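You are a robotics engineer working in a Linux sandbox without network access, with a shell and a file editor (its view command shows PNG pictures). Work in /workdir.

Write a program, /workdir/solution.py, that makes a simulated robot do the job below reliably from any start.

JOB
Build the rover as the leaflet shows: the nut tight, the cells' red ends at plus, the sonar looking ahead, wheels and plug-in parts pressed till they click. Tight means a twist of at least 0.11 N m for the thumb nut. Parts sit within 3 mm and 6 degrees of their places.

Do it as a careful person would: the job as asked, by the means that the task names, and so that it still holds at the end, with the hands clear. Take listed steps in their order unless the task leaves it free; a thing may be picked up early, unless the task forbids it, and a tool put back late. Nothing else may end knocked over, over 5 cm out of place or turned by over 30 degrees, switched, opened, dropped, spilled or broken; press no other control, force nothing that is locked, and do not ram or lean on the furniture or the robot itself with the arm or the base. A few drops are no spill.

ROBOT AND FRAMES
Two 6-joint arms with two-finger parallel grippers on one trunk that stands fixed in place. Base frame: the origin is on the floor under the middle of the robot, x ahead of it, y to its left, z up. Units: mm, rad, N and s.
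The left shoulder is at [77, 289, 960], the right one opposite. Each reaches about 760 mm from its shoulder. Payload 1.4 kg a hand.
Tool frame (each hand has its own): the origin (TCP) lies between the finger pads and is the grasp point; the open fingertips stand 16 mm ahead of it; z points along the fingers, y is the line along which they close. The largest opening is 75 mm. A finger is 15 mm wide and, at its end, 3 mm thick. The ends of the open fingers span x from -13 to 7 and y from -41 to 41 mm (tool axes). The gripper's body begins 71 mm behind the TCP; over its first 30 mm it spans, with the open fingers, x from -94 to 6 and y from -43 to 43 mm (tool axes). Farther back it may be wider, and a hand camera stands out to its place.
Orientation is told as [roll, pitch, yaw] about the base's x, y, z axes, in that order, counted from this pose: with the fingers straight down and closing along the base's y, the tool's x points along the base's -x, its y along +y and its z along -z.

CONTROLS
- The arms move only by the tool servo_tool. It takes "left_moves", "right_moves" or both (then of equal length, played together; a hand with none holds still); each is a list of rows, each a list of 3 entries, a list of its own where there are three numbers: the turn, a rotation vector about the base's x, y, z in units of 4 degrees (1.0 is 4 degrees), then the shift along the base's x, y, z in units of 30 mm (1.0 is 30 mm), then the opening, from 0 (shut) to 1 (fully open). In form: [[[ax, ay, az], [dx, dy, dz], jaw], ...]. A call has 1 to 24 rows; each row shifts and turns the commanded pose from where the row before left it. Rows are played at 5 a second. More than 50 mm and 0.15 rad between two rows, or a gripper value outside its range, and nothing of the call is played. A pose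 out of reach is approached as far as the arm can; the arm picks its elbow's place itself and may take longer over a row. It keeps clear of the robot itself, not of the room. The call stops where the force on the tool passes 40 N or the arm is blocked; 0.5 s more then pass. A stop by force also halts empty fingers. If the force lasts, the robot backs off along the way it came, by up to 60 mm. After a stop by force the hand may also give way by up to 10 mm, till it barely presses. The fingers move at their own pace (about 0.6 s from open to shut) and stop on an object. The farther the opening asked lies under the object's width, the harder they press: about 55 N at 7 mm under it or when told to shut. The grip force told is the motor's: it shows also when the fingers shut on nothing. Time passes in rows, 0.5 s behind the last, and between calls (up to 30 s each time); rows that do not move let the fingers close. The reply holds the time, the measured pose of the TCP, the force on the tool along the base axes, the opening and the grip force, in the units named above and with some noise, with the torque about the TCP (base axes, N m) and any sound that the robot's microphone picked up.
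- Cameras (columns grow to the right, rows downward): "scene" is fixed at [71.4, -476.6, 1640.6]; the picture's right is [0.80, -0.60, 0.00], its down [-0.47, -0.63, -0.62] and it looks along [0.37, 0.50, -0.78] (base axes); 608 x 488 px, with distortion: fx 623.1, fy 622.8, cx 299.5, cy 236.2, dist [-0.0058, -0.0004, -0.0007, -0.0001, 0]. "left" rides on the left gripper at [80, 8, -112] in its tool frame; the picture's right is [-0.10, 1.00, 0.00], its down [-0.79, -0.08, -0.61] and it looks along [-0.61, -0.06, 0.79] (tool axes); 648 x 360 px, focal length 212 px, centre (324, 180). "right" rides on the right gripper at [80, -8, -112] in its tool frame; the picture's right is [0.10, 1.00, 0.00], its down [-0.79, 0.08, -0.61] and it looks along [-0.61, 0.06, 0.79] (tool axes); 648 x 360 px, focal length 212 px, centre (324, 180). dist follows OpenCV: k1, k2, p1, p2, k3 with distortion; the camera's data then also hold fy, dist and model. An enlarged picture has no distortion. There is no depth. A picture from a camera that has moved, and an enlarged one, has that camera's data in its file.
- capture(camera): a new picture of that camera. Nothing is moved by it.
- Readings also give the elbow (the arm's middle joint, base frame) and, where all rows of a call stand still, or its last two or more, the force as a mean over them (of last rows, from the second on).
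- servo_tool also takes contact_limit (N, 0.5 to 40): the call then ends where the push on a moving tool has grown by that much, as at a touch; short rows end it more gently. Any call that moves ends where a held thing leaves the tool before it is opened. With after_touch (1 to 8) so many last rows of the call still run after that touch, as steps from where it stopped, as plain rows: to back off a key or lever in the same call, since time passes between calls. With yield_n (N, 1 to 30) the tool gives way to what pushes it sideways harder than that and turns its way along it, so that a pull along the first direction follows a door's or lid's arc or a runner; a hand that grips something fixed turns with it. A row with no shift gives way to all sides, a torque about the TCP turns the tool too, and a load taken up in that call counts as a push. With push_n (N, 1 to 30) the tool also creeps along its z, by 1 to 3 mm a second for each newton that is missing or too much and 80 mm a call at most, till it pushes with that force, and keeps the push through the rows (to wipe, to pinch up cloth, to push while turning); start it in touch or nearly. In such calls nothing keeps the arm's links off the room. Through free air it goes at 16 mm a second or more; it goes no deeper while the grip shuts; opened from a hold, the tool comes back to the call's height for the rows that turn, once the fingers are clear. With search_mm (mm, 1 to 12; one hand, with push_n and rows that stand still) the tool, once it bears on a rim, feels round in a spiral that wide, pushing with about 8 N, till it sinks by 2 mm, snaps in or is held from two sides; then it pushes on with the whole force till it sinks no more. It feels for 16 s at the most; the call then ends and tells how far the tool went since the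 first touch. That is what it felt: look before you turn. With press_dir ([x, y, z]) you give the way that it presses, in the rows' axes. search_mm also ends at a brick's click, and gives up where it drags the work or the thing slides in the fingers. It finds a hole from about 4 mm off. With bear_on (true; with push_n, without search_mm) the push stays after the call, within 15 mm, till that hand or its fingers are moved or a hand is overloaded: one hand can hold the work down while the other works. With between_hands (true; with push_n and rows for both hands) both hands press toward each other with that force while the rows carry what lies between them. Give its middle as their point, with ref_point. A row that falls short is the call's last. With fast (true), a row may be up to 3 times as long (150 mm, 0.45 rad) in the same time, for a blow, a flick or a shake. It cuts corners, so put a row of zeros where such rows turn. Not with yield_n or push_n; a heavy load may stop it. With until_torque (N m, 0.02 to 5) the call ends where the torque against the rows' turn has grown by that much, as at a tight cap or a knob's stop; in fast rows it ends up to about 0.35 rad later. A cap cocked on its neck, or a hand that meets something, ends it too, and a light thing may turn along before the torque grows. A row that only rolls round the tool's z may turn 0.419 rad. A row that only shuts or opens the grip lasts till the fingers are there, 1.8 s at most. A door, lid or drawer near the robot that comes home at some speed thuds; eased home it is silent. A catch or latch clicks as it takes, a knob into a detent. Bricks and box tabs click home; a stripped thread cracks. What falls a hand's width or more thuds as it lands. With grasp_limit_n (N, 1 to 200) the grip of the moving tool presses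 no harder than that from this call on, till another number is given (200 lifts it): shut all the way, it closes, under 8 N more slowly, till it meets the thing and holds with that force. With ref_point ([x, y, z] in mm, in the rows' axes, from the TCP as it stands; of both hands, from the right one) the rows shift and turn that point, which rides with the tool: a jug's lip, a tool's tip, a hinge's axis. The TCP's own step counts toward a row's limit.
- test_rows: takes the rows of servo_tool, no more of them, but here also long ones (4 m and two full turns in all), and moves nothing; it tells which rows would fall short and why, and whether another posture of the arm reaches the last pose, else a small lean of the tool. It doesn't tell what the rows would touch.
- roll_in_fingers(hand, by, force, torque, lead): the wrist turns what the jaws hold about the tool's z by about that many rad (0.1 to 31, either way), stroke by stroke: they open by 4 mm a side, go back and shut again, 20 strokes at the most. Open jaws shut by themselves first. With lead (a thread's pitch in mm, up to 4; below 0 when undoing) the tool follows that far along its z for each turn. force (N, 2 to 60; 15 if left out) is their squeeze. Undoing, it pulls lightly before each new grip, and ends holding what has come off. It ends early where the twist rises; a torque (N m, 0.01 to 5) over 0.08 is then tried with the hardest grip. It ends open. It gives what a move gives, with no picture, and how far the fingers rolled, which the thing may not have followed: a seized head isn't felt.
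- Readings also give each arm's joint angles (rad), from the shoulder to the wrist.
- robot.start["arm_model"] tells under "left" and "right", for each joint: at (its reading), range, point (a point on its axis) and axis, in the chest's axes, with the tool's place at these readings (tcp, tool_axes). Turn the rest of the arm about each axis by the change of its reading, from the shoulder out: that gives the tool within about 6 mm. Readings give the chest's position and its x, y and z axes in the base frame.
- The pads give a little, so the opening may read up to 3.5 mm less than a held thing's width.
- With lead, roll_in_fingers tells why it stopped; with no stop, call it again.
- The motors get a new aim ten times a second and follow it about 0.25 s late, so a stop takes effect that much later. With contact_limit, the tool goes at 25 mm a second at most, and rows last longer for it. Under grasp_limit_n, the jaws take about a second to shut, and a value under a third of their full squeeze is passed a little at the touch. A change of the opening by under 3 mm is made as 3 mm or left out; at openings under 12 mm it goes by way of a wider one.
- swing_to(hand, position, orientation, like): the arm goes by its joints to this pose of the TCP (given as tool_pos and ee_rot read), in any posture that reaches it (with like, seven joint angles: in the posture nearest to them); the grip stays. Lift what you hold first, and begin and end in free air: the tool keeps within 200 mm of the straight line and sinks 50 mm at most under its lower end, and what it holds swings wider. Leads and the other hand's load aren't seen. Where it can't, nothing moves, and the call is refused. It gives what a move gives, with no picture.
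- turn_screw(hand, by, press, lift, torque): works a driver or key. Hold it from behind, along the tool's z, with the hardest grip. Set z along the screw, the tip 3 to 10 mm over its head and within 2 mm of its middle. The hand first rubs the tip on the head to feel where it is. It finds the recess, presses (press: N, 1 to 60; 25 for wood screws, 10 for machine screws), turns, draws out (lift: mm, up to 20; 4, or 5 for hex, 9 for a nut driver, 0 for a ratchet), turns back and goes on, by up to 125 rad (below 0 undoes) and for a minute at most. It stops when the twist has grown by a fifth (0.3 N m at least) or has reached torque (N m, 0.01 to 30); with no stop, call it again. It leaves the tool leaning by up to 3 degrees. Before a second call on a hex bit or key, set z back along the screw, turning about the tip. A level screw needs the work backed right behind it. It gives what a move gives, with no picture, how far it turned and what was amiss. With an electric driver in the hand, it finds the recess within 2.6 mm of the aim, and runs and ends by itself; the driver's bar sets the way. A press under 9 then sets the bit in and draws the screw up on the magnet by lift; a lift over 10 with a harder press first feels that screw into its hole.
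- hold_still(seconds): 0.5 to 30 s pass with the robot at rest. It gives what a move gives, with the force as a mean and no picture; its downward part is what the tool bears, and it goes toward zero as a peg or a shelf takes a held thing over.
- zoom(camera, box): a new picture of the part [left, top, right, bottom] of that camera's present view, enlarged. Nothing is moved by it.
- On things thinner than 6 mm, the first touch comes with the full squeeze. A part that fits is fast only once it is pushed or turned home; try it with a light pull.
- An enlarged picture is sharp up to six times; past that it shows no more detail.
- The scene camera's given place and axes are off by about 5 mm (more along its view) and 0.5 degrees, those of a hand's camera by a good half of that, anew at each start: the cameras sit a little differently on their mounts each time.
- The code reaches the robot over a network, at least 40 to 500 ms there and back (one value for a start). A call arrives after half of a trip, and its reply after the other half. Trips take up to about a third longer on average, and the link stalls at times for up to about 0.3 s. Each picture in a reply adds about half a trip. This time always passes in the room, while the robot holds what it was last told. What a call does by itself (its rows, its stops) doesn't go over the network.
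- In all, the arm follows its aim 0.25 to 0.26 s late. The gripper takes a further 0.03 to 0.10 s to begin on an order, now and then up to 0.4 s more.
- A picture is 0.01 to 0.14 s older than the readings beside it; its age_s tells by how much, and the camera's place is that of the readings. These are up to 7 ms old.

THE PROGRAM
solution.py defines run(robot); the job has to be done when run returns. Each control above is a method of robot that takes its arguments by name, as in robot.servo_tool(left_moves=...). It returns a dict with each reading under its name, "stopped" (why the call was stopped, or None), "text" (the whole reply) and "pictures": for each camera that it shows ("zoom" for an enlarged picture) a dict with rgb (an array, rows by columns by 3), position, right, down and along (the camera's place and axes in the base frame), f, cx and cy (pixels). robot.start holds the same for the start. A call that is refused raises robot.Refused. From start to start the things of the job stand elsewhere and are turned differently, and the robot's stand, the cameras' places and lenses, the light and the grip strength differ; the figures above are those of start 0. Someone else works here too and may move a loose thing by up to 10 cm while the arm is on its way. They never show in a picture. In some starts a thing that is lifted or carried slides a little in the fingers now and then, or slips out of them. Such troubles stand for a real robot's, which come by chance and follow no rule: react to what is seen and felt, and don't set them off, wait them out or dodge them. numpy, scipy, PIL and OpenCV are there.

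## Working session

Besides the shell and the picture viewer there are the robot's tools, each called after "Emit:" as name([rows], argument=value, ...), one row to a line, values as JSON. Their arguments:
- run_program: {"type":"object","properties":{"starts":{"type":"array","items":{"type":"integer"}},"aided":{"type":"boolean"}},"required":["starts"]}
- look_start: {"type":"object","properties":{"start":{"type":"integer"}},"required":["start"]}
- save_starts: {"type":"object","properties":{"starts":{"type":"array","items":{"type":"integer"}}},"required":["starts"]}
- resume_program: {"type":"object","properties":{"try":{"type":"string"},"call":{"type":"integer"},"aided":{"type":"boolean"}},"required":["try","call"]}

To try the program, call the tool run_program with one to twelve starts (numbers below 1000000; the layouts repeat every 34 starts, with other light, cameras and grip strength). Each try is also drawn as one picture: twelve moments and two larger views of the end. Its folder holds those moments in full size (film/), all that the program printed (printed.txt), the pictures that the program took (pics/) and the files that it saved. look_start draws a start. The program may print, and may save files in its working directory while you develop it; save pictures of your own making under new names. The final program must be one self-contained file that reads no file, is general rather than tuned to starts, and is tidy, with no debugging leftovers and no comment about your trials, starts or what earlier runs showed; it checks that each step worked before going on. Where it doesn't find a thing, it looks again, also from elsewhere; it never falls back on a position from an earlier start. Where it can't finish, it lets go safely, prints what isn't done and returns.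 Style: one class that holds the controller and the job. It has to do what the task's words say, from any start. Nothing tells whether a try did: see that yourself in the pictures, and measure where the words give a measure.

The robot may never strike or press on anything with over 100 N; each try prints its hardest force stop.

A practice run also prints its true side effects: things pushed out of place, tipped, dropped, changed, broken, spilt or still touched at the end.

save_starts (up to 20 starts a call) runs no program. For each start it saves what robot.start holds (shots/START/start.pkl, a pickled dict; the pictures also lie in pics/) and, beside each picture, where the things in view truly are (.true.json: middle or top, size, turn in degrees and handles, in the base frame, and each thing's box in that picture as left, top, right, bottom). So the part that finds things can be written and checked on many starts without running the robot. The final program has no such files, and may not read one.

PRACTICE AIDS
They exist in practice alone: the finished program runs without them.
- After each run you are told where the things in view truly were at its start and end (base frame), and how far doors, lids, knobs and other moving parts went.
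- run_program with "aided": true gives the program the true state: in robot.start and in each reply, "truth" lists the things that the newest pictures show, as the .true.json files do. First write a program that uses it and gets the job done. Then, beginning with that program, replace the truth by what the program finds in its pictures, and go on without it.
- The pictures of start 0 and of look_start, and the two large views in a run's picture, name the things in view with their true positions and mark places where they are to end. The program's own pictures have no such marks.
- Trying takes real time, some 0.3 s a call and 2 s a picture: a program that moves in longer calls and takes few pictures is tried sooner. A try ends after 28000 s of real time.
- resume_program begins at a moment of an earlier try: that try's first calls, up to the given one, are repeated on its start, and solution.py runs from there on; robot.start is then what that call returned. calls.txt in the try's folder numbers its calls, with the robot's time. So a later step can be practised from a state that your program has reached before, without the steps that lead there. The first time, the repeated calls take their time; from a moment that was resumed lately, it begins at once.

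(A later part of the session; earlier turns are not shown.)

```bash
cd /workdir && cat src/j_steps.py src/h_station.py
```

```text
    # ------------------------------------------------------------ work for two hands

    def bracing(self, arm, points, obstacles, force):
        """Tool poses for shut fingers to press down with a force at one of the points, with their costs, best first."""
        turns = np.array(list(itertools.product(range(0, 360, 20), (0, 15, 30, 45, 55, 65), range(0, 360, 30))))
        axes = Rotation.from_euler("ZYZ", turns, degrees=True).as_matrix() @ DOWN
        tips = np.array([frame(point, a) for point in points for a in axes])
        costs = self.costs(arm, frame(12 * Z) @ tips @ frame(-TIP), 0, obstacles) + 3 * (1 + tips[:, 2, 2])
        best = np.argsort(costs)[:min(400, np.isfinite(costs).sum())]
        tools = tips[best] @ frame(-TIP)
        most = self.strength(arm, solve(arm, tools)[0], tips[best, :3, 3], -Z)[0]
        costs = costs[best] + np.maximum(0, force - most) / 2 + self.whim(len(best))
        return tools[np.argsort(costs)], np.sort(costs)

    def fingertips_on(self, part, point, force):
        """The arm, and its tool's pose, that best presses on a point of a part with shut fingers."""
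        options = [(arm, *self.bracing(arm, [point], self.obstacles(), force)) for arm in self.arms]
        options = [(costs[0], arm, tools[0]) for arm, tools, costs in options if len(tools)]
        if not options:
            raise Setback(f"there is no room to press on the {part.kind.name}")
        _, arm, tool = min(options, key=lambda option: option[0])
        arm.opening = 5.0
        return arm, tool

    def plan_strokes(self, nut):
        """The arm that turns the nut, its poses on the chassis through a stroke, and the other arm's pose."""
        obstacles, best = self.obstacles(nut), (np.inf, None)
        ring = np.array([nut.seat @ frame((0, 0, -2), turn(Z, -a) @ DOWN) @ frame(-TIP) for a in range(0, 720, 10)])
        spots = carry(self.chassis, [(-20, MIDDLE, DECK), (0, FRONT, DECK + 6)])
        for arm in self.arms:
            other, costs = self.partner(arm), self.costs(arm, self.chassis @ ring, 36, obstacles)
            braces, brace_costs = self.bracing(other, spots, obstacles, 18)
            angles = solve(arm, self.chassis @ ring)[0]
            rooms = np.array([clearance(other, solve(other, braces)[0], arm, at[None]) for at in angles[:36]] * 2)
            for first, count in itertools.product(range(36), (7, 10, 13, 16)):
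                stroke = np.s_[first:first + count]
                room = rooms[stroke].min(axis=0)
                crowding = np.where(room > 25, np.maximum(0, 70 - room) / 15, np.inf)
                total = costs[stroke].max() + brace_costs + crowding + 24 / count
                if len(total) and total.min() < best[0]:
                    best = total.min(), (arm, ring[stroke], braces[total.argmin()])
                    self.facts = arm.side, count, round(total.min(), 1), round(room[total.argmin()])
        if best[1] is None:
            raise Setback("there is no room to turn the nut")
        return best[1]

    def hold_down(self, arm, goal):
        """Press the chassis on the table with shut fingers."""
        arm.opening, point = 0.0, carry(goal, TIP)
        self.travel(arm, solve(arm, shifted(goal, 35 * Z))[0], 2)
        self.settle(arm, shifted(goal, 10 * Z), 3, 5)
        self.glide(arm, shifted(goal, -8 * Z), 4, 1)
        self.push(arm, point, np.linspace(0, -min(15, 0.85 * self.loaded(arm, point, -Z).lasting) * Z, 7))

    def twist(self, arm):
        """The torque with which a hand turns clockwise, the friction of its wrist included."""
        return self.reading[arm.side + "_moment"][2]

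    def nut_is_down(self, arm, nut):
        """Whether the nut may have reached its seat."""
        seen = self.see_seated(self.sight_chassis(arm, self.pose_of(nut)[:3, 3], 5, 2, 110), nut)
        return not seen.seated or nut.proud < 0.3

    def stroke(self, arm, poses, firm):
        """Take the nut at the first of the poses and turn it through the others; gives the highest twist.

        A light grip slips before the thread can come to harm. A firm one goes in small steps, till the nut is tight.
        """
        if np.greater(apart(self.tool(arm), self.chassis @ poses[0]), (9, 15)).any():
            self.lift(arm, 25)
            self.route(arm, solve(arm, shifted(self.chassis @ poses[0], 25 * Z))[0], 2)
        self.settle(arm, self.chassis @ poses[0], 1.5, 1.5)
        self.grip(arm, 0, grasp_limit_n=200 if firm else 10)
        shift = gap(self.chassis @ poses[0], self.tool(arm))[:3] * (1, 1, 0) - 2 * Z
        path, twist = solve(arm, np.array([shifted(self.chassis @ pose, shift) for pose in poses]))[0], 0
        for done in range(1, len(path)) if firm else [len(path) - 1]:
            self.follow(arm, path[done if firm else 1:done + 1], 1)
            twist = max(twist, self.twist(arm))
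            if twist > TIGHT:
                break
        self.tell("twist", firm, done, round(twist, 2), self.width(arm), self.heard)
        self.grip(arm, 38)
        self.swing(arm, self.motors(arm))
        back = np.array([shifted(self.chassis @ pose, 2 * Z) for pose in poses[:done][::-1]])
        self.follow(arm, solve(arm, back)[0], 2)
        return twist

    def tighten(self, nut):
        """Run the nut down and tighten it with one hand, while the other keeps the chassis from turning along."""
        arm, poses, brace = self.plan_strokes(nut)
        other, twist, stiff = self.partner(arm), 0, 0
        self.hold_down(other, brace)
        arm.opening = 38.0
        self.route(arm, solve(arm, shifted(self.chassis @ poses[0], 25 * Z))[0], 2)
        for _ in range(360 // len(poses)):
            firm = self.nut_is_down(arm, nut) or twist > 0.1
            twist = self.stroke(arm, poses, firm)
            stiff += firm and twist > 0.17
            if tight := stiff > 2 or (firm and twist > TIGHT):
                break
        self.lift(arm, 45)
        self.relax(other)
        self.lift(other, 45)
        self.inspect(nut, self.sight_chassis(arm, self.pose_of(nut)[:3, 3], 5, 2, 110))
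        nut.fast = tight and nut.proud < 1
        if not nut.fast:
            raise Setback("the nut is not tight")

    def together(self, paths):
        """Follow a path of true joint angles with each arm at the same time."""
        commands = [np.array(self.commands(arm, path)) for arm, path in zip(self.arms, paths)]
        rows = np.arange(max(map(len, commands)))
        self.send([(arm, angles[np.minimum(rows, len(angles) - 1)]) for arm, angles in zip(self.arms, commands)], 2)

    def plan_squeeze(self, wheels):
        """For each arm, the wheel on its side and the tool's pose in that wheel's frame from which both push hardest.

        The poses that are commanded for a hard push lie far beyond the wheels, where they have to pass each other.
        """
        obstacles, forces, costs, mosts, aims = self.obstacles(*wheels), np.arange(12, 41, 4), [], [], []
        wheels = sorted(wheels, key=lambda wheel: -self.pose_of(wheel)[1, 3])
        poses = np.array([frame(-5 * lean[:, 2], lean @ turn(Y, tilt) @ turn(Z, spin) @ DOWN) @ frame(-TIP)
                          for lean in (turn(X, a) for a in range(-30, 31, 10))
                          for tilt in range(30, 60, 5) for spin in (0, 180)])
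        for arm, wheel in zip(self.arms, wheels):
            pose = self.pose_of(wheel) @ frame(wheel.proud * X)
            angles, hub, way = solve(arm, pose @ poses)[0], pose[:3, 3], -pose[:3, 0]
            most, lasting = self.strength(arm, angles, hub, way)
            costs.append(np.maximum(*(self.costs(arm, pose @ frame(mm * X) @ poses, 54, obstacles) for mm in (0, 22)))
                         - lasting / 20 + self.whim(len(poses)))
            mosts.append(most)
            aims.append(np.stack([at + self.pushing(arm, at, hub, np.outer(forces, way)) for at in angles], axis=1))
        gaps = np.array([[clearance(self.arms[1], rights, self.arms[0], left[None]) for left in lefts]
                         for lefts, rights in zip(*aims)])
        hardest = np.minimum(np.minimum.outer(*mosts), 8 + 4 * np.logical_and.accumulate(gaps > -28).sum(axis=0))
        totals = np.add.outer(*costs) - hardest / 2 + np.maximum(0, -gaps[:-1].min(axis=0)) / 15
        if np.isinf(totals.min()):
            raise Setback("there is no room to press the wheels")
        best = np.unravel_index(totals.argmin(), totals.shape)
        self.facts = hardest[best], [most[k] for most, k in zip(mosts, best)], gaps[(slice(None), *best)].round()
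        return list(zip(self.arms, wheels, poses[list(best)]))

    def see_wheels(self, wheels):
        self.loosen_chassis(3, 2)
        for wheel in wheels:
            wheel.fast = False
            self.inspect(wheel, self.view_seat(wheel, 0))

    def grip_wheels(self, grips):
        """Bring the hands to the wheels from outside, and shut them; gives whether each has got hold of one."""
        def beside(wheel, hold, mm, up=0):
            return shifted(self.pose_of(wheel) @ frame((wheel.proud + mm) * X) @ hold, up * Z)

        self.route(self.arms[1], self.arms[1].home, 0)
        for arm, wheel, hold in grips:
            arm.opening = 58.0
            self.route(arm, solve(arm, beside(wheel, hold, 26, 40))[0], 3)
            self.settle(arm, beside(wheel, hold, 22), 2, 2)
            self.see_chassis(self.photo(arm, self.pose_of(wheel)[:3, 3], 170), 4, 1)
            self.glide(arm, beside(wheel, hold, 0, 1), 5)
            self.settle(arm, beside(wheel, hold, 0), 1.5, 2)
        for arm in self.arms:
            arm.opening = 0.0
        self.send([(arm, []) for arm in self.arms], 6, grasp_limit_n=200)
        self.tell("gripped", [self.width(arm) for arm in self.arms])
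        return all(abs(self.width(arm) - 42) < 2.5 for arm in self.arms)

    def wheel_pushes(self, grips):
        return [self.loaded(arm, self.pose_of(wheel)[:3, 3], -self.pose_of(wheel)[:3, 0]) for arm, wheel, _ in grips]

    def pull_wheels(self, grips):
        """Pull lightly on both wheels; gives by how many mm one has come off, which is 0 where both hold."""
        before = apart(*(self.tool(arm) for arm in self.arms))[0]
        for newtons in (10, 14, 17):
            self.bear(self.wheel_pushes(grips), 0, -newtons)
            self.relax(*self.arms)
            self.tell("pulled", round(apart(*(self.tool(arm) for arm in self.arms))[0] - before, 1))
            if (parted := apart(*(self.tool(arm) for arm in self.arms))[0] - before) > 12:
                return parted
        return 0

    def squeeze_wheels(self, wheels):
        """Take a wheel in each hand and press till both have clicked, each hand holding against the other.

        A wheel does not click the wrong way round. So one that has withstood a hard press, and then comes off silently
        under a light pull, is taken to face the other way.
        """
        self.see_wheels(wheels)
        grips, fast, parted = self.plan_squeeze(wheels), False, 0
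        clicked_before = any(wheel.has_clicked for wheel in wheels)
        outward = [self.pose_of(wheel)[:3, 0] for _, wheel, _ in grips]

        def clicks():
            return clicked_before + self.heard.count("snap") - self.heard.count("pop")

        if self.grip_wheels(grips):
            hardest = self.bear_till(lambda: clicks() > 1, self.wheel_pushes(grips), WHEEL.push // 2, 41)
            for _ in range(2):
                self.relax(*self.arms)
            fast, in_doubt = clicks() > 1, self.tries > 1 or not all(wheel.ends_told for wheel in wheels)
            if not fast and in_doubt and hardest > 33 - 2 * self.tries:
                fast = not (parted := self.pull_wheels(grips))
            for wheel in wheels:
                wheel.has_clicked, wheel.stiff = fast or clicks() > 0, wheel.stiff or (self.tries > 0 and hardest < 37)
        for arm in self.arms:
            arm.opening = 58.0
        self.send([(arm, []) for arm in self.arms], 4)
        self.together([self.straight(arm, shifted(self.tool(arm), 25 * way + 10 * Z), 6)
                       for arm, way in zip(self.arms, outward)])
        for arm in self.arms:
            self.lift(arm, 50)
        if parted:
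            self.recover()
            wheel = min(wheels, key=lambda wheel: self.see_seated(self.view_seat(wheel, 0), wheel).score)
            facing = np.eye(3) if "pop" in self.heard else HALF_TURN
            self.unseat(wheel, self.pose_of(wheel) @ frame(parted * X, facing), "has come off")
        if not fast:
            raise Setback("a wheel is not pressed home")
        self.see_wheels(wheels)
        for wheel in wheels:
            wheel.fast = True

    def press_home(self, part):
        """Press a part that stands proud of its seat with the fingertips."""
        self.inspect(part)
        top = self.pose_of(part)[:3, 3] + part.kind.size[2] / 2 * Z
        arm, tool = self.fingertips_on(part, top, 41 if part.stiff else 1.35 * part.kind.push)
        tool = inverse(self.chassis) @ tool
        self.travel(arm, solve(arm, shifted(self.chassis @ tool, 30 * Z))[0], 3)
        self.sight_chassis(arm, top)
        self.settle(arm, shifted(self.chassis @ tool, (4 + max(0, part.proud)) * Z), 1, 2)
        self.sweep(arm, SHOULDER, 9, -Z)
        self.press(arm, top, part.kind, 41 if part.stiff else min(38, 2 * part.kind.push))
        self.relax(arm)
        self.lift(arm, 45)
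        if not self.clicked():
            self.inspect(part, self.sight_chassis(arm, top))
            if part.kind.push and not part.has_clicked and not part.stiff:
                part.stiff, self.bearable = True, -1.0
                raise Setback(f"the {part.kind.name} needs a harder push")
            if part.proud > 1.5 or (part.kind.push and not part.has_clicked):
                part.ends_told = False
                self.unseat(part, shifted(self.pose_of(part), 2 * Z), "does not go home")
        part.fast = part.has_clicked = True

    # ------------------------------------------------------------ the chassis's place

    def on_wheels(self):
        return sum(part.kind is WHEEL and part.fast for part in self.parts) == 2

    def stiff_parts(self):
        return [part for part in self.parts if part.stiff and part.seat is not None and not part.fast]

    def half_width(self):
        return 68 if self.on_wheels() or self.stiff_parts() else 56

    def awkwardness(self, poses):
        """How ill each pose of the chassis suits the work that is left.

        Both arms have to press the wheels, and one all the rest. An arm pushes the harder the nearer to its shoulder.
        """
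        roots = np.array([arm.root[:2] for arm in self.arms])
        stiff = [part.seat[:, 3] for part in self.stiff_parts()]
        marks = np.einsum("nij,pj->pni", poses[:, :2], [(0, AXLE, 0, 1), (0, PEG, 0, 1), (0, FRONT, 0, 1), *stiff])
        spans, aside = marks[:, :, None] - roots, np.abs(marks[0, :, 1])
        axle, peg, front, *seats = np.linalg.norm(spans, axis=-1)
        excess = [peg.min(axis=1) - 485, front.min(axis=1) - 420, 255 - marks[1:3, :, 0].min(axis=0)]
        if self.on_wheels():
            excess += [3 * (seat.min(axis=1) - 355) for seat in seats]
        else:
            lever = np.abs(np.einsum("nai,ni->na", spans[0], poses[:, :2, 1])).max(axis=1)
            excess += [2 * (axle.min(axis=1) - 448), axle.max(axis=1) - 630, lever - 390,
                       4 * bool(stiff) * (lever - 350), 80 - aside, aside - 180, 12 * (poses[:, 0, 0] / 0.3) ** 2]
        return np.maximum(0, excess).sum(axis=0) / 12

    def plan_station(self):
        """The poses through which the chassis is slid to a good place, and the loose parts that are in its way."""
        loose, rolls = [part for part in self.parts if part.seat is None], self.on_wheels()
        outlines = np.array([carry(part.pose, block(part.kind.size)) for part in loose]).reshape(-1, 8, 3)
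        late = np.array([part.kind not in (MOTOR, CLAMP, NUT) and not rolls for part in loose], bool)
        headings = range(0, 360, 15) if rolls else [way + off for way in (-90, 90) for off in range(-20, 21, 10)]
        goals = np.array([self.chassis] + [frame((x, y, self.chassis[2, 3]), axes)
                                           for axes in (turn(Z, a) for a in headings)
                                           for x in range(300, 490, 10) for y in range(-300, 301, 10)])
        deck, hubs = (np.array(list(itertools.product(np.linspace(-x, x, 13), np.linspace(*y, 25), [0])))
                      for x, y in ((58, (-130, 130)), (92, (AXLE - 30, AXLE + 30))))
        turns = np.arccos(np.clip(goals[:, :3, 0] @ self.chassis[:3, 0], -1, 1))
        counts = (np.linalg.norm((goals - self.chassis)[:, :3, 3], axis=1) / 8 + 14 * turns).astype(int) + 1
        costs, best = self.awkwardness(goals) + (np.arange(len(goals)) > 0) + counts / 25, (np.inf, [self.chassis], [])
        for k in np.argsort(costs):
            if costs[k] > best[0]:
                break
            on_table = self.bare[cells_of(carry(goals[k], np.vstack([deck, hubs])))].all()
            if not on_table or (turns[k] > 2 and not self.stiff_parts()):
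                continue
            way = gap(self.chassis, goals[k])
            path = [nudged(self.chassis, way * share) for share in np.linspace(0, 1, counts[k] + 1)[1:]]
            local = np.array([carry(inverse(pose), outlines)[..., :2] for pose in path])
            swept = overlap(local, (self.half_width() + 4, 132)).any(axis=0) | overlap(local[-1], (66, 136))
            by_hubs = overlap(local[-1] - (0, AXLE), (125, 36)) & late | overlap(local[-1] - (0, AXLE), (75, 14))
            in_way = swept * (k > 0) | by_hubs
            cost = costs[k] + 0.7 * in_way.sum()
            if cost < best[0] and all(self.bare[cells_of(carry(pose, 0.9 * deck))].all() for pose in path):
                best = cost, path, list(itertools.compress(loose, in_way))
        return best[1:]

    def keep_clear(self, path):
        """Reserve the table that the chassis sweeps, and that which the hands need beside the wheels."""
        zone = np.zeros(MAP_SHAPE, np.float32)
        for pose in path:
            stamp(zone, SimpleNamespace(bodies=[block((2 * self.half_width(), 256, 2))]), pose)
        stamp(zone, SimpleNamespace(bodies=[block((330, 70, 2), (0, AXLE, 0))]), path[-1])
        self.kept_clear = zone > 0

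    def plan_drag(self, path):
        """The arm, and its tool's pose on the chassis, that holds a pair of cell clips through most of the poses."""
        obstacles, options = self.obstacles(), []
        for arm, x, y, tilt, spin in itertools.product(self.arms, (-24, 24), CELL_ROWS, range(-20, 21, 10), (0, 180)):
            hold = frame((x, y, DECK + 3), turn(Y, tilt) @ turn(Z, spin) @ DOWN) @ frame(-TIP)
            rooms = np.minimum.accumulate(self.feasible(arm, np.array(path) @ hold)[1])
            cost = self.costs(arm, shifted(self.chassis @ hold, 10 * Z)[None], 33, obstacles)[0] + (tilt / 20) ** 2
            cost += 20 * np.mean(rooms < 0.1) + 4 * np.mean(np.maximum(0, 0.4 - rooms))
            options.append((cost, arm, hold, rooms))
        cost, arm, hold, rooms = min(options, key=lambda option: option[0])
        if not cost < 20:
            raise Setback("the chassis is out of reach")
        return arm, hold, np.array(path)[rooms >= 0.1]

    def drag(self, path):
        arm, hold, path = self.plan_drag(path)
        arm.opening = 35.0
        self.travel(arm, solve(arm, shifted(self.chassis @ hold, 45 * Z))[0], 3)
        for height in (20, 0):
            self.sight_chassis(arm, carry(self.chassis, hold[:3, 3]), 5, 2)
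            self.settle(arm, shifted(self.chassis @ hold, height * Z))
        self.grip(arm, 0)
        if abs(self.width(arm) - 23.5) > 3:
            self.let_go(arm, 35)
            raise Setback("the fingers missed the chassis")
        hold = inverse(self.chassis) @ self.tool(arm)
        self.follow(arm, solve(arm, path @ hold)[0], 3)
        self.relax(arm)
        moved = self.tool(arm) @ inverse(hold)
        self.expect_chassis(moved[:2, 3], np.degrees(np.arctan2(moved[1, 0], moved[0, 0])))
        self.let_go(arm, 35)
        self.sight_chassis(arm, self.chassis[:3, 3], 8, 4)

    def station(self):
        """Slide the chassis to where the arms work well on it, first putting aside the parts that are in the way."""
        path, in_way = self.plan_station() if self.tries < 4 else ([self.chassis], [])
        self.keep_clear(path)
        self.tell("station", path[-1][:2, 3], np.degrees(np.arctan2(path[-1][1, 0], path[-1][0, 0])), [part.kind.name for part in in_way])
        for part in in_way:
            if move := self.plan(part, []):
                self.take(part, move)
                self.put_down(part, move)
        if np.greater(apart(self.chassis, path[-1]), 1).any():
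            self.drag(path)
            if np.greater(apart(self.chassis, path[-1]), (12, 6)).any():
                raise Setback("the chassis is not yet in its place")
        self.keep_clear([self.chassis])
        self.bearable = self.awkwardness(self.chassis[None])[0] + 2.5
```

```bash
cd /workdir && cat src/h_plan.py src/k_job.py; grep -v ' trim ' runs/076_start118/log.txt | head -70 | cut -c1-160
```

```text
    # ------------------------------------------------------------ planning

    def obstacles(self, *without):
        heights = self.heights(*without)
        return SimpleNamespace(close=grown(heights, 2), near=grown(heights, 6), wide=grown(heights, 14))

    def costs(self, arm, tools, opening, obstacles):
        """How awkward each tool pose is to come down to; endless where it is out of reach or meets something."""
        angles, room = self.feasible(arm, tools)
        above = tools.copy()
        above[:, 2, 3] += 30
        room = np.minimum(room, self.feasible(arm, above)[1] + 0.1)
        good = np.flatnonzero((room > 0.1) & (np.abs(angles[:, 0]) < 1.3) & (tools[:, 0, 3] > 180))
        ends, rest = hand_points(opening)
        good = good[headroom(obstacles.close, tools[good], ends) > 1]
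        good = good[headroom(obstacles.near, tools[good], rest) > 4]
        wrists = links(arm, angles[good])[1][:, 3:5] - 60 * Z
        good = good[(wrists[..., 2] > obstacles.wide[cells_of(wrists)]).all(axis=1)]
        tight = ((headroom(obstacles.near, tools[good], ends) < 1) * 0.5
                 + np.clip(1 - headroom(obstacles.wide, tools[good], rest) / 15, 0, 1))
        costs = np.full(len(tools), np.inf)
        costs[good] = tight + 4 * np.maximum(0, 0.4 - room[good]) + 0.1 * np.abs(angles[good, 5])
        return costs

    def handiness(self, obstacles):
        """Maps of how many mm of bare table there are round each place, and of how well a part would lie there."""
        room, places = inland(self.bare & (obstacles.close < self.table() + 1) & ~self.kept_clear), MAP_PLACES[..., :2]
        reach = np.min([np.linalg.norm(places - arm.root[:2], axis=-1) for arm in self.arms], axis=0)
        strain = 0.5 * np.maximum(0, np.abs(reach - 350) - 70) + 1.5 * np.maximum(0, 280 - places[..., 0])
        return room, np.minimum(room, 70) - strain - 0.1 * np.linalg.norm(places - self.chassis[:2, 3], axis=-1)

    def free_spots(self, part, obstacles, count=16):
        """Places on bare table, well apart, where a part can be put down, each with a cost."""
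        (room, merit), places, spots = self.handiness(obstacles), MAP_PLACES[..., :2], []
        merit[room < np.linalg.norm(part.kind.shape.corners, axis=1).max() + 14] = -np.inf
        while len(spots) < count and np.isfinite(merit.max()):
            best = np.unravel_index(merit.argmax(), MAP_SHAPE)
            spots.append((np.r_[places[best], self.table()], (70 - merit[best]) / 60))
            merit[np.linalg.norm(places - places[best], axis=-1) < 45] = -np.inf
        if not spots:
            raise Setback("there is no room on the table")
        return spots

    def plan_slide(self, arm, part, tool):
        """The shift along a free lane, and no nearer to the table's edge, that brings a part to the handiest place."""
        obstacles, radius, place = self.obstacles(part), part.kind.size.max() / 2, part.pose[:3, 3]
        lanes = np.arange(20, 141, 10)[:, None, None] * np.array([turn(Z, degrees)[0] for degrees in range(0, 360, 15)])
        bare, cells = self.bare.astype(np.uint8), cells_of(place + lanes)
        margin = inland(cv2.fillConvexPoly(bare, cv2.convexHull(cv2.findNonZero(bare)), 1))
        brink = np.maximum(0, min(radius + 25, margin[cells_of(place)]) - margin[cells])
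        crowding = np.minimum(grown(self.heights(part) - np.float32(self.table()), radius), 15)[cells]
        tools = np.array([shifted(tool, lane + 4 * Z) for lane in lanes.reshape(-1, 3)])
        barred = np.isinf(self.costs(arm, tools, 0, obstacles)).reshape(brink.shape)
        costs = np.cumsum(3 * crowding + 5 * brink + 30 * barred - 3, axis=0) - self.handiness(obstacles)[1][cells]
        return lanes[np.unravel_index(costs.argmin(), costs.shape)]

    def seating_costs(self, arm, kind, poses, hold):
        """What tells against each seat: a weak push; for a wheel, its spin, a slant sweep and a wrist that digs it in.

        The soft wrist gives way where the tyre rubs on the table, and that has to raise the wheel.
        """
        angles, places = solve(arm, poses @ hold.pose)[0], poses[:, :3, 3]
        if kind is WHEEL:
            _, joints, axes = links(arm, angles)
            ways = np.cross(axes, places[:, None] - joints)
            slant = np.sum(unit(ways[:, HEADING]) * poses[:, :3, 0], axis=1)
            rise = ways[:, 4, 2] * np.sign(np.sum(ways[:, 4] * poses[:, :3, 0], axis=1))
            return np.maximum(0, 40 - rise) / 6 + 10 * (1 - poses[:, 2, 2]) + 4 * (1 - slant ** 2)
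        return np.maximum(0, 1.35 * kind.push - self.strength(arm, angles, places, -Z)[0]) / 2 if kind.push else 0

    def whim(self, count=None):
        """Something to add to costs, so that a step that has failed is tried another way."""
        return 0.6 * self.tries * self.random.random(count)

    def best_moves(self, kind, starts, goals, goal_costs, seating, obstacles):
        """For each start pose, the cheapest way to take the part and bring it to one of the goal poses."""
        takes, puts = (np.array([variants(kind, pose) for pose in poses]) for poses in (starts, goals))
        if not seating:
            puts = puts[:, :1]
        goal_costs, puts = np.repeat(goal_costs, puts.shape[1]), puts.reshape(-1, 4, 4)
        totals, moves = np.full(len(starts), np.inf), [None] * len(starts)
        seated = any(apart(self.chassis @ seat, starts[0])[0] < 5 for seat in kind.seats)
        choices = holds(kind, upward(starts[0]), upward(goals[0]), seated, seating)
        for hold, arm in itertools.product(choices, self.arms):
            tools = takes @ hold.pose
            take = self.costs(arm, tools.reshape(-1, 4, 4), hold.width + 8, obstacles).reshape(takes.shape[:2])
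            if np.isinf(take.min()):
                continue
            put = self.costs(arm, puts @ hold.pose, hold.width + (2 if seating else 8), obstacles) + goal_costs
            if seating and (good := np.isfinite(put)).any():
                put[good] += self.seating_costs(arm, kind, puts[good], hold)
            tilting = (hold.tilts[0] / 45) ** 2 + (hold.tilts[1] / (14 if seating else 45)) ** 2
            cost = take.min(axis=1) + put.min() + tilting + hold.width / 100 + self.whim()
            for k in np.flatnonzero(cost < totals):
                totals[k], moves[k] = cost[k], SimpleNamespace(
                    arm=arm, hold=hold, start=takes[k, take[k].argmin()], goal=puts[put.argmin()], seating=seating,
                    chassis=self.chassis)
        return totals, moves

    def plan(self, part, seats):
        """The first move of the shortest series that brings a part to a seat, putting it down on the way if need be.

        With no seats, it is a move that puts the part out of the way. Where there is no such move, it is None.
        """
        kind, obstacles = part.kind, self.obstacles(part)
        spots = functools.lru_cache(None)(lambda: self.free_spots(part, obstacles))

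        def onward(starts, stops):
            if not stops and not seats:
                return np.zeros(len(starts)), None
            goals, costs = staged(stops) if stops else (self.chassis @ np.array(seats), np.zeros(len(seats)))
            if not len(goals) or (not stops and upward(starts[0])[2] != 1):
                return np.full(len(starts), np.inf), [None] * len(starts)
            return self.best_moves(kind, starts, goals, costs, not stops, obstacles)

        @functools.lru_cache(None)
        def staged(stops):
            poses, costs = resting_poses(kind, np.array(stops[0]), spots())
            ways = len(variants(kind, poses[0, 0]))
            distinct = max(1, poses.shape[1] // ways)
            costs = costs + np.tile(onward(poses[:, :distinct].reshape(-1, 4, 4), stops[1:])[0].reshape(-1, distinct),
                                    poses.shape[1] // distinct)
            return poses[np.isfinite(costs)], costs[np.isfinite(costs)]

        flat, usual = part.floor is not None, [tuple(rest) for rest in kind.rests[:2]]
        best, start = (np.inf, None), laid_flat(kind, part.pose, self.table() + part.floor) if flat else part.pose
        sides_up = [dict.fromkeys(usual + [tuple(upward(start))]), usual, usual, usual]
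        for length in range(0 if seats and flat else 1, 5):
            for stops in itertools.product(*sides_up[:length]):
                ups = np.array([upward(start), *stops])
                if (ups[-1][2] == 1 or not seats) and all(a @ b >= 0 for a, b in zip(ups, ups[1:])):
                    (cost,), (move,) = onward(start[None], stops)
                    if cost + 3 * length < best[0]:
                        best = cost + 3 * length, move
            if best[0] < 3 * length + 6:
                break
        return best[1]

    # ------------------------------------------------------------ the job

    def tell_ends(self, part):
        """Find the top of the sonar by how high its eyes sit, and that of another plug-in box by its label."""
        axes, twin = part.pose[:3, :3], frame(axes=turn(Y, 180))
        arm = self.look_from(part.pose[:3, 3], 140, 400, lambda ways: np.minimum(np.abs(ways @ axes[:, 2]), 0.8)
                             - (part.kind is SONAR) * 0.6 * ways @ axes[:, 1])
        pic = self.photo(arm, part.pose[:3, 3], 70)
        if not self.see_part(pic, part, 4, 8):
            part.pose = part.pose @ twin
            if not self.see_part(pic, part, 4, 8):
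                self.lose(part, "is not where it was")
        local = inverse(pic.pose) @ part.pose
        if part.kind is not SONAR:
            end, steps = np.sign(inverse(local)[2, 3]), np.linspace(-4, 4, 17)
            face = carry(local, [[(x, y, end * part.kind.size[2] / 2) for x in steps] for y in steps])
            dark, bright = np.percentile(colours_at(pic.rgb, pixels(pic, face)).min(axis=-1), (15, 92))
            marks, part.ends_told = (end * (bright - 1.5 * dark - 10), 0), True
        else:
            marks = [fit(pic, SONAR.shape, pose, self.scenery(pic, part), None, spread(0.5, 1), (1.0, 0.7)).metal
                     for pose in (local, local @ twin)]
            part.ends_told = abs(axes[2, 2]) > 0.7
        self.tell("ends", part, pic, marks)
        if marks[1] > marks[0]:
            part.pose = part.pose @ twin

    def mount_part(self, part):
        """Bring a part to a free seat of its kind, by way of as many new grips as it needs."""
        seats = self.free_seats(part.kind)
        if part.kind is WHEEL:
            seats = [seat @ frame(axes=turn(X, degrees)) for seat in seats for degrees in (0, -15, 15)]
        for _ in range(9):
            if part.kind in (CONTROLLER, RADIO, SENSOR, SONAR) and not part.ends_told:
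                self.tell_ends(part)
            if not (move := self.plan(part, seats)):
                if part.floor != 0:
                    self.lose(part, "cannot be taken as it was seen to lie")
                return self.draw_near(part)
            self.tell("plan", part, move)
            self.take(part, move)
            if move.seating:
                return self.seat(part, move)
            self.put_down(part, move)
        raise Setback(f"the {part.kind.name} cannot be brought to its seat")

    def search(self):
        """Look for the missing parts from many places, beginning where the last one was lost."""
        middle = self.chassis[:3, 3]
        near = middle if self.lost_at is None else np.r_[self.lost_at[:2], self.table()]
        places = [np.array([x, y, self.table()]) for x in (340, 480, 620) for y in range(-450, 451, 180)]
        for place in [near, middle] * 2 + sorted(places, key=lambda place: np.linalg.norm(place - near)):
            if place is near:
                self.gather_seated(near)
            if not self.missing():
                break
            slant = Z + 0.5 * unit(self.random.normal(size=3))
            arm = self.look_from(place, 240, 520, lambda ways: ways @ slant)
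            self.scan(arm, self.lost_at is not None)
            if self.missing() and self.lost_at is not None and np.linalg.norm(place - middle) < 130:
                self.gather_strays(arm)
        self.chart()
        if self.missing():
            self.lost_at = near
            raise Setback(f"a {self.missing()[0].name} is nowhere to be seen")

    def recover(self):
        """After a setback: get the hands free and clear, and see where the chassis is."""
        self.relax(*self.arms)
        for arm in self.arms:
            if arm.load and (arm.load.seat is not None or self.width(arm) < arm.load.width - 4):
                if arm.load.seat is None:
                    self.check_load(arm)
                self.let_go(arm, arm.load.width + 8)
            elif self.tool(arm)[2, 3] < self.table() + 70:
                if not arm.load and self.width(arm) > arm.opening + 5:
                    self.grip(arm, self.width(arm) + 9)
                try:
                    self.lift(arm, 45)
                except Cramped:
                    self.free(arm)
        for arm in self.arms:
            if arm.load:
                self.set_aside(arm)
        try:
            self.sight_chassis(self.look_down(self.chassis[:3, 3]), self.chassis[:3, 3], 8, 3, 220)
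        except Setback:
            self.find_chassis()

    def get_ready(self):
        """Find the chassis, learn how each arm errs, and survey the table."""
        for arm in self.arms:
            self.swing(arm, self.motors(arm))
        self.find_chassis()
        for arm in self.arms:
            self.overlook(arm, 420, self.chassis[1, 3] + np.sign(arm.root[1]) * 200)
            if not (self.learn_mount(arm) and self.calibrate(arm)):
                raise Setback(f"the {arm.side} camera does not show the chassis well")
        self.survey()
        self.ready = True

    def next_step(self):
        """What is to be done next in the leaflet's order, as words and a call; None once the rover is built."""
        if not self.ready:
            return "find the parts", self.get_ready
        if self.missing():
            return f"find the {self.missing()[0].name}", self.search
        if self.awkwardness(self.chassis[None])[0] > self.bearable:
            return "bring the chassis within reach", self.station
        for kind in LEAFLET_ORDER:
            parts = [part for part in self.parts if part.kind is kind]
            proud = [part for part in parts if part.seat is not None and not part.fast]
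            loose = [part for part in parts if part.seat is None]
            if proud and kind not in (NUT, WHEEL):
                return f"press the {kind.name} home", functools.partial(self.press_home, proud[0])
            if loose:
                nearest = min(loose, key=lambda part: part.pose[0, 3])
                return f"mount the {kind.name}", functools.partial(self.mount_part, nearest)
            if proud and kind is NUT:
                return "tighten the thumb nut", functools.partial(self.tighten, proud[0])
            if proud:
                return "press the wheels home", functools.partial(self.squeeze_wheels, parts)
        return None

    def build(self):
        """Work through the leaflet. A step that fails is tried anew; if it fails again, the chassis is put right."""
        setbacks, patience, shaken = collections.Counter(), 36, False
        while step := self.next_step():
            words, call = step
            self.heard, self.tries = "", setbacks[words]
            held_fast = [part for part in self.parts if part.fast and part.kind.push]
            if self.tries > 6 or not patience:
                break
            try:
                if shaken and self.ready:
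                    self.recover()
                else:
                    self.tell("step", words)
                    call()
                    del setbacks[words]
                shaken = False
            except (Setback, self.robot.Refused, ValueError) as setback:
                print(f"Setback ({words}): {setback}.")
                self.tell("setback", setback)
                setbacks[words], patience, shaken = self.tries + 1, patience - 1, True
                if self.tries % 2:
                    self.bearable = -1.0
            for part in held_fast if "pop" in self.heard else ():
                part.fast = False
        self.retire()
        print(f"Not done: {step[0]}, and what follows that in the leaflet." if step else "The rover is built.")

    def retire(self):
        """Let go of what is held, and draw both arms back."""
        for arm in self.arms:
            for action in (self.set_aside,) * bool(arm.load) + (lambda arm: self.route(arm, arm.home, 2),):
                with contextlib.suppress(Setback, self.robot.Refused, ValueError):
                    action(arm)
CK 0 0 find the parts
  81.6 clue wheel 0.35 [ 314. -349.  765.] [-0.  0.  1.]
  81.6 clue wheel 0.44 [ 426. -238.  766.] [ 0. -0.  1.]
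  81.6 clue gear motor 0.17 [ 510. -436.  754.] [-0.  0.  1.]
  81.6 clue gear motor 0.64 [ 364. -304.  753.] [-0.  0.  1.]
  81.6 clue radio 0.88 [ 378. -394.  752.] [ 0. -0.  1.]
  81.6 clue tail lamp 0.95 [ 519. -446.  753.] [0. 1. 0.]
  81.6 clue line sensor 0.76 [ 327. -370.  751.] [ 0.  1. -0.]
  81.6 clue line sensor 0.89 [ 425. -232.  752.] [0. 1. 0.]
  81.6 clue cell 0.79 [391. 155. 756.] [ 0.01 -0.    1.  ]
  81.6 clue cell 0.80 [430. 146. 756.] [0.01 0.   1.  ]
  81.6 clue wheel 0.77 [460.  95. 772.] [0. 0. 1.]
  81.6 clue wheel 0.75 [479. 176. 770.] [-0.  0.  1.]
  81.6 clue motor clamp 0.96 [283.  82. 751.] [-0.  0.  1.]
  81.6 clue controller 0.87 [393.  10. 751.] [-0.  0.  1.]
  81.6 clue thumb nut 0.94 [491.  -9. 748.] [-0.  0.  1.]
  94.5 clue sonar 0.30 [ 712. -324.  758.] [ 0.  1. -0.]
  94.5 clue sonar 0.78 [ 279. -325.  757.] [ 0.  1. -0.]
  94.5 clue sonar 0.36 [ 509. -446.  758.] [ 0.  1. -0.]
  94.5 clue line sensor 0.88 [ 327. -369.  752.] [-0.  1.  0.]
 108.2 clue sonar 0.86 [ 279. -326.  758.] [-0.  1. -0.]
 112.9 clue gear motor 0.60 [237. -10. 754.] [ 0. -0.  1.]
 112.9 clue motor clamp 0.92 [285.  84. 753.] [-0. -0.  1.]
 112.9 clue sonar 0.86 [ 280. -327.  758.] [-0.  1.  0.]
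CK 94 113 find the gear motor
 139.9 clue gear motor 0.24 [309. -60. 753.] [0. 0. 1.]
 139.9 clue gear motor 0.24 [308. -60. 752.] [0. 0. 1.]
 144.8 clue gear motor 0.58 [238. -10. 752.] [-0. -0.  1.]
 158.2 clue gear motor 0.30 [388. -56. 751.] [-0. -0.  1.]
 158.2 clue gear motor 0.52 [239. -10. 754.] [ 0. -0.  1.]
CK 137 158 bring the chassis within reach
 158.2 station [ 370. -150.] -89.99999999999994 ['line sensor']
 166.8 part line sensor 0.90 363 [ 3.3  0.7 -0.7  0.1 -0.   0.1]
 175.6 part line sensor 0.83 361 [ 0.4 -0.4  0.1 -0.   0.  -0.3]
 177.8 grip 14.0 13.0 [0.6 0.  0.4 0.  0.7 0. ]
 177.8 load line sensor 0.72 321 [ 0.1  0.1  0.   0.3  0.4 -1.1]
 180.2 load line sensor 0.74 322 [-0.  -0.  -0.  -0.2 -0.3  0.2]
 185.9 load line sensor 0.71 321 [ 0.   0.   0.  -0.  -0.1 -0. ]
 196.3 part line sensor 0.93 362 [-1.   1.8  0.1  0.1  0.1 -0.6]
 200.2 setback the chassis is not where it was
 200.2 recover
CK 169 206 bring the chassis within reach
 206.2 station [322.57 -93.5 ] -80.66307124423011 []
CK 169 206 mount the gear motor
 206.2 plan gear motor right SEAT [0. 0.] 20.0
 213.3 part gear motor 0.54 700 [-1.7  1.8 -0.2  0.1  0.   0.3]
 221.1 part gear motor 0.61 700 [ 0.   0.2  0.  -0.  -0.   0. ]
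 224.3 grip 20.0 19.2 [-0.5  0.  -0.7  0.  -0.   0. ]
 224.3 load gear motor 0.49 700 [-0.1  0.  -0.1  0.  -0.5 -0.5]
 227.3 load gear motor 0.53 700 [-0.  -0.   0.   0.2 -0.1 -0.1]
 232.8 load gear motor 0.62 700 [ 0.1 -0.   0.   0.2  0.1  0. ]
 232.8 miss [ 2.8  0.8 15.5 -0.3 -0.2 -0.3]
 235.2 load gear motor 0.58 700 [ 0.1 -0.   0.   0.1  0.3 -0. ]
 235.2 miss [ 2.1 -1.5  0.4 -0.7 -0.6 -0.1]
 237.9 load gear motor 0.59 700 [ 0.1 -0.   0.   0.1  0.3  0.1]
 237.9 miss [-0.2 -0.5 -0.2 -0.5 -0.  -0.1]
 244.1 load gear motor 0.57 700 [ 0.1 -0.   0.   0.2  0.   0.1]
 244.1 miss [ 0.1 -1.9 -0.6 -1.1 -0.  -0.2]
 244.1 force [ 1.2 -0.7  8.7] [321.99 -92.92]
 249.7 load gear motor 0.62 700 [ 0.1  0.   0.  -0.1  0.   0.2]
 249.7 miss [-1.7 -0.1  3.1 -0.4  0.5 -0.2]
 252.5 load gear motor 0.58 700 [ 0.1 -0.   0.  -0.1  0.2  0.1]
 252.5 miss [-0.2 -1.3 -1.  -0.7 -0.2  0.3]
 255.3 load gear motor 0.59 700 [ 0.1 -0.   0.  -0.1  0.1  0.1]
 255.3 miss [ 0.  -1.3 -1.3 -0.6 -0.3  0.3]
 258.2 load gear motor 0.59 700 [ 0.1 -0.   0.  -0.   0.2  0.1]
 258.2 miss [ 0.2 -0.4 -1.2 -0.3 -0.5  0.3]
 264.4 load gear motor 0.58 685 [ 0.1 -0.   0.  -0.1  0.1  0.1]
 264.4 miss [ 0.3 -0.2 -5.4 -0.9 -0.8 -0.2]
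 264.4 force [-0.4 -1.3  6.3] [321.68 -93.82]
```

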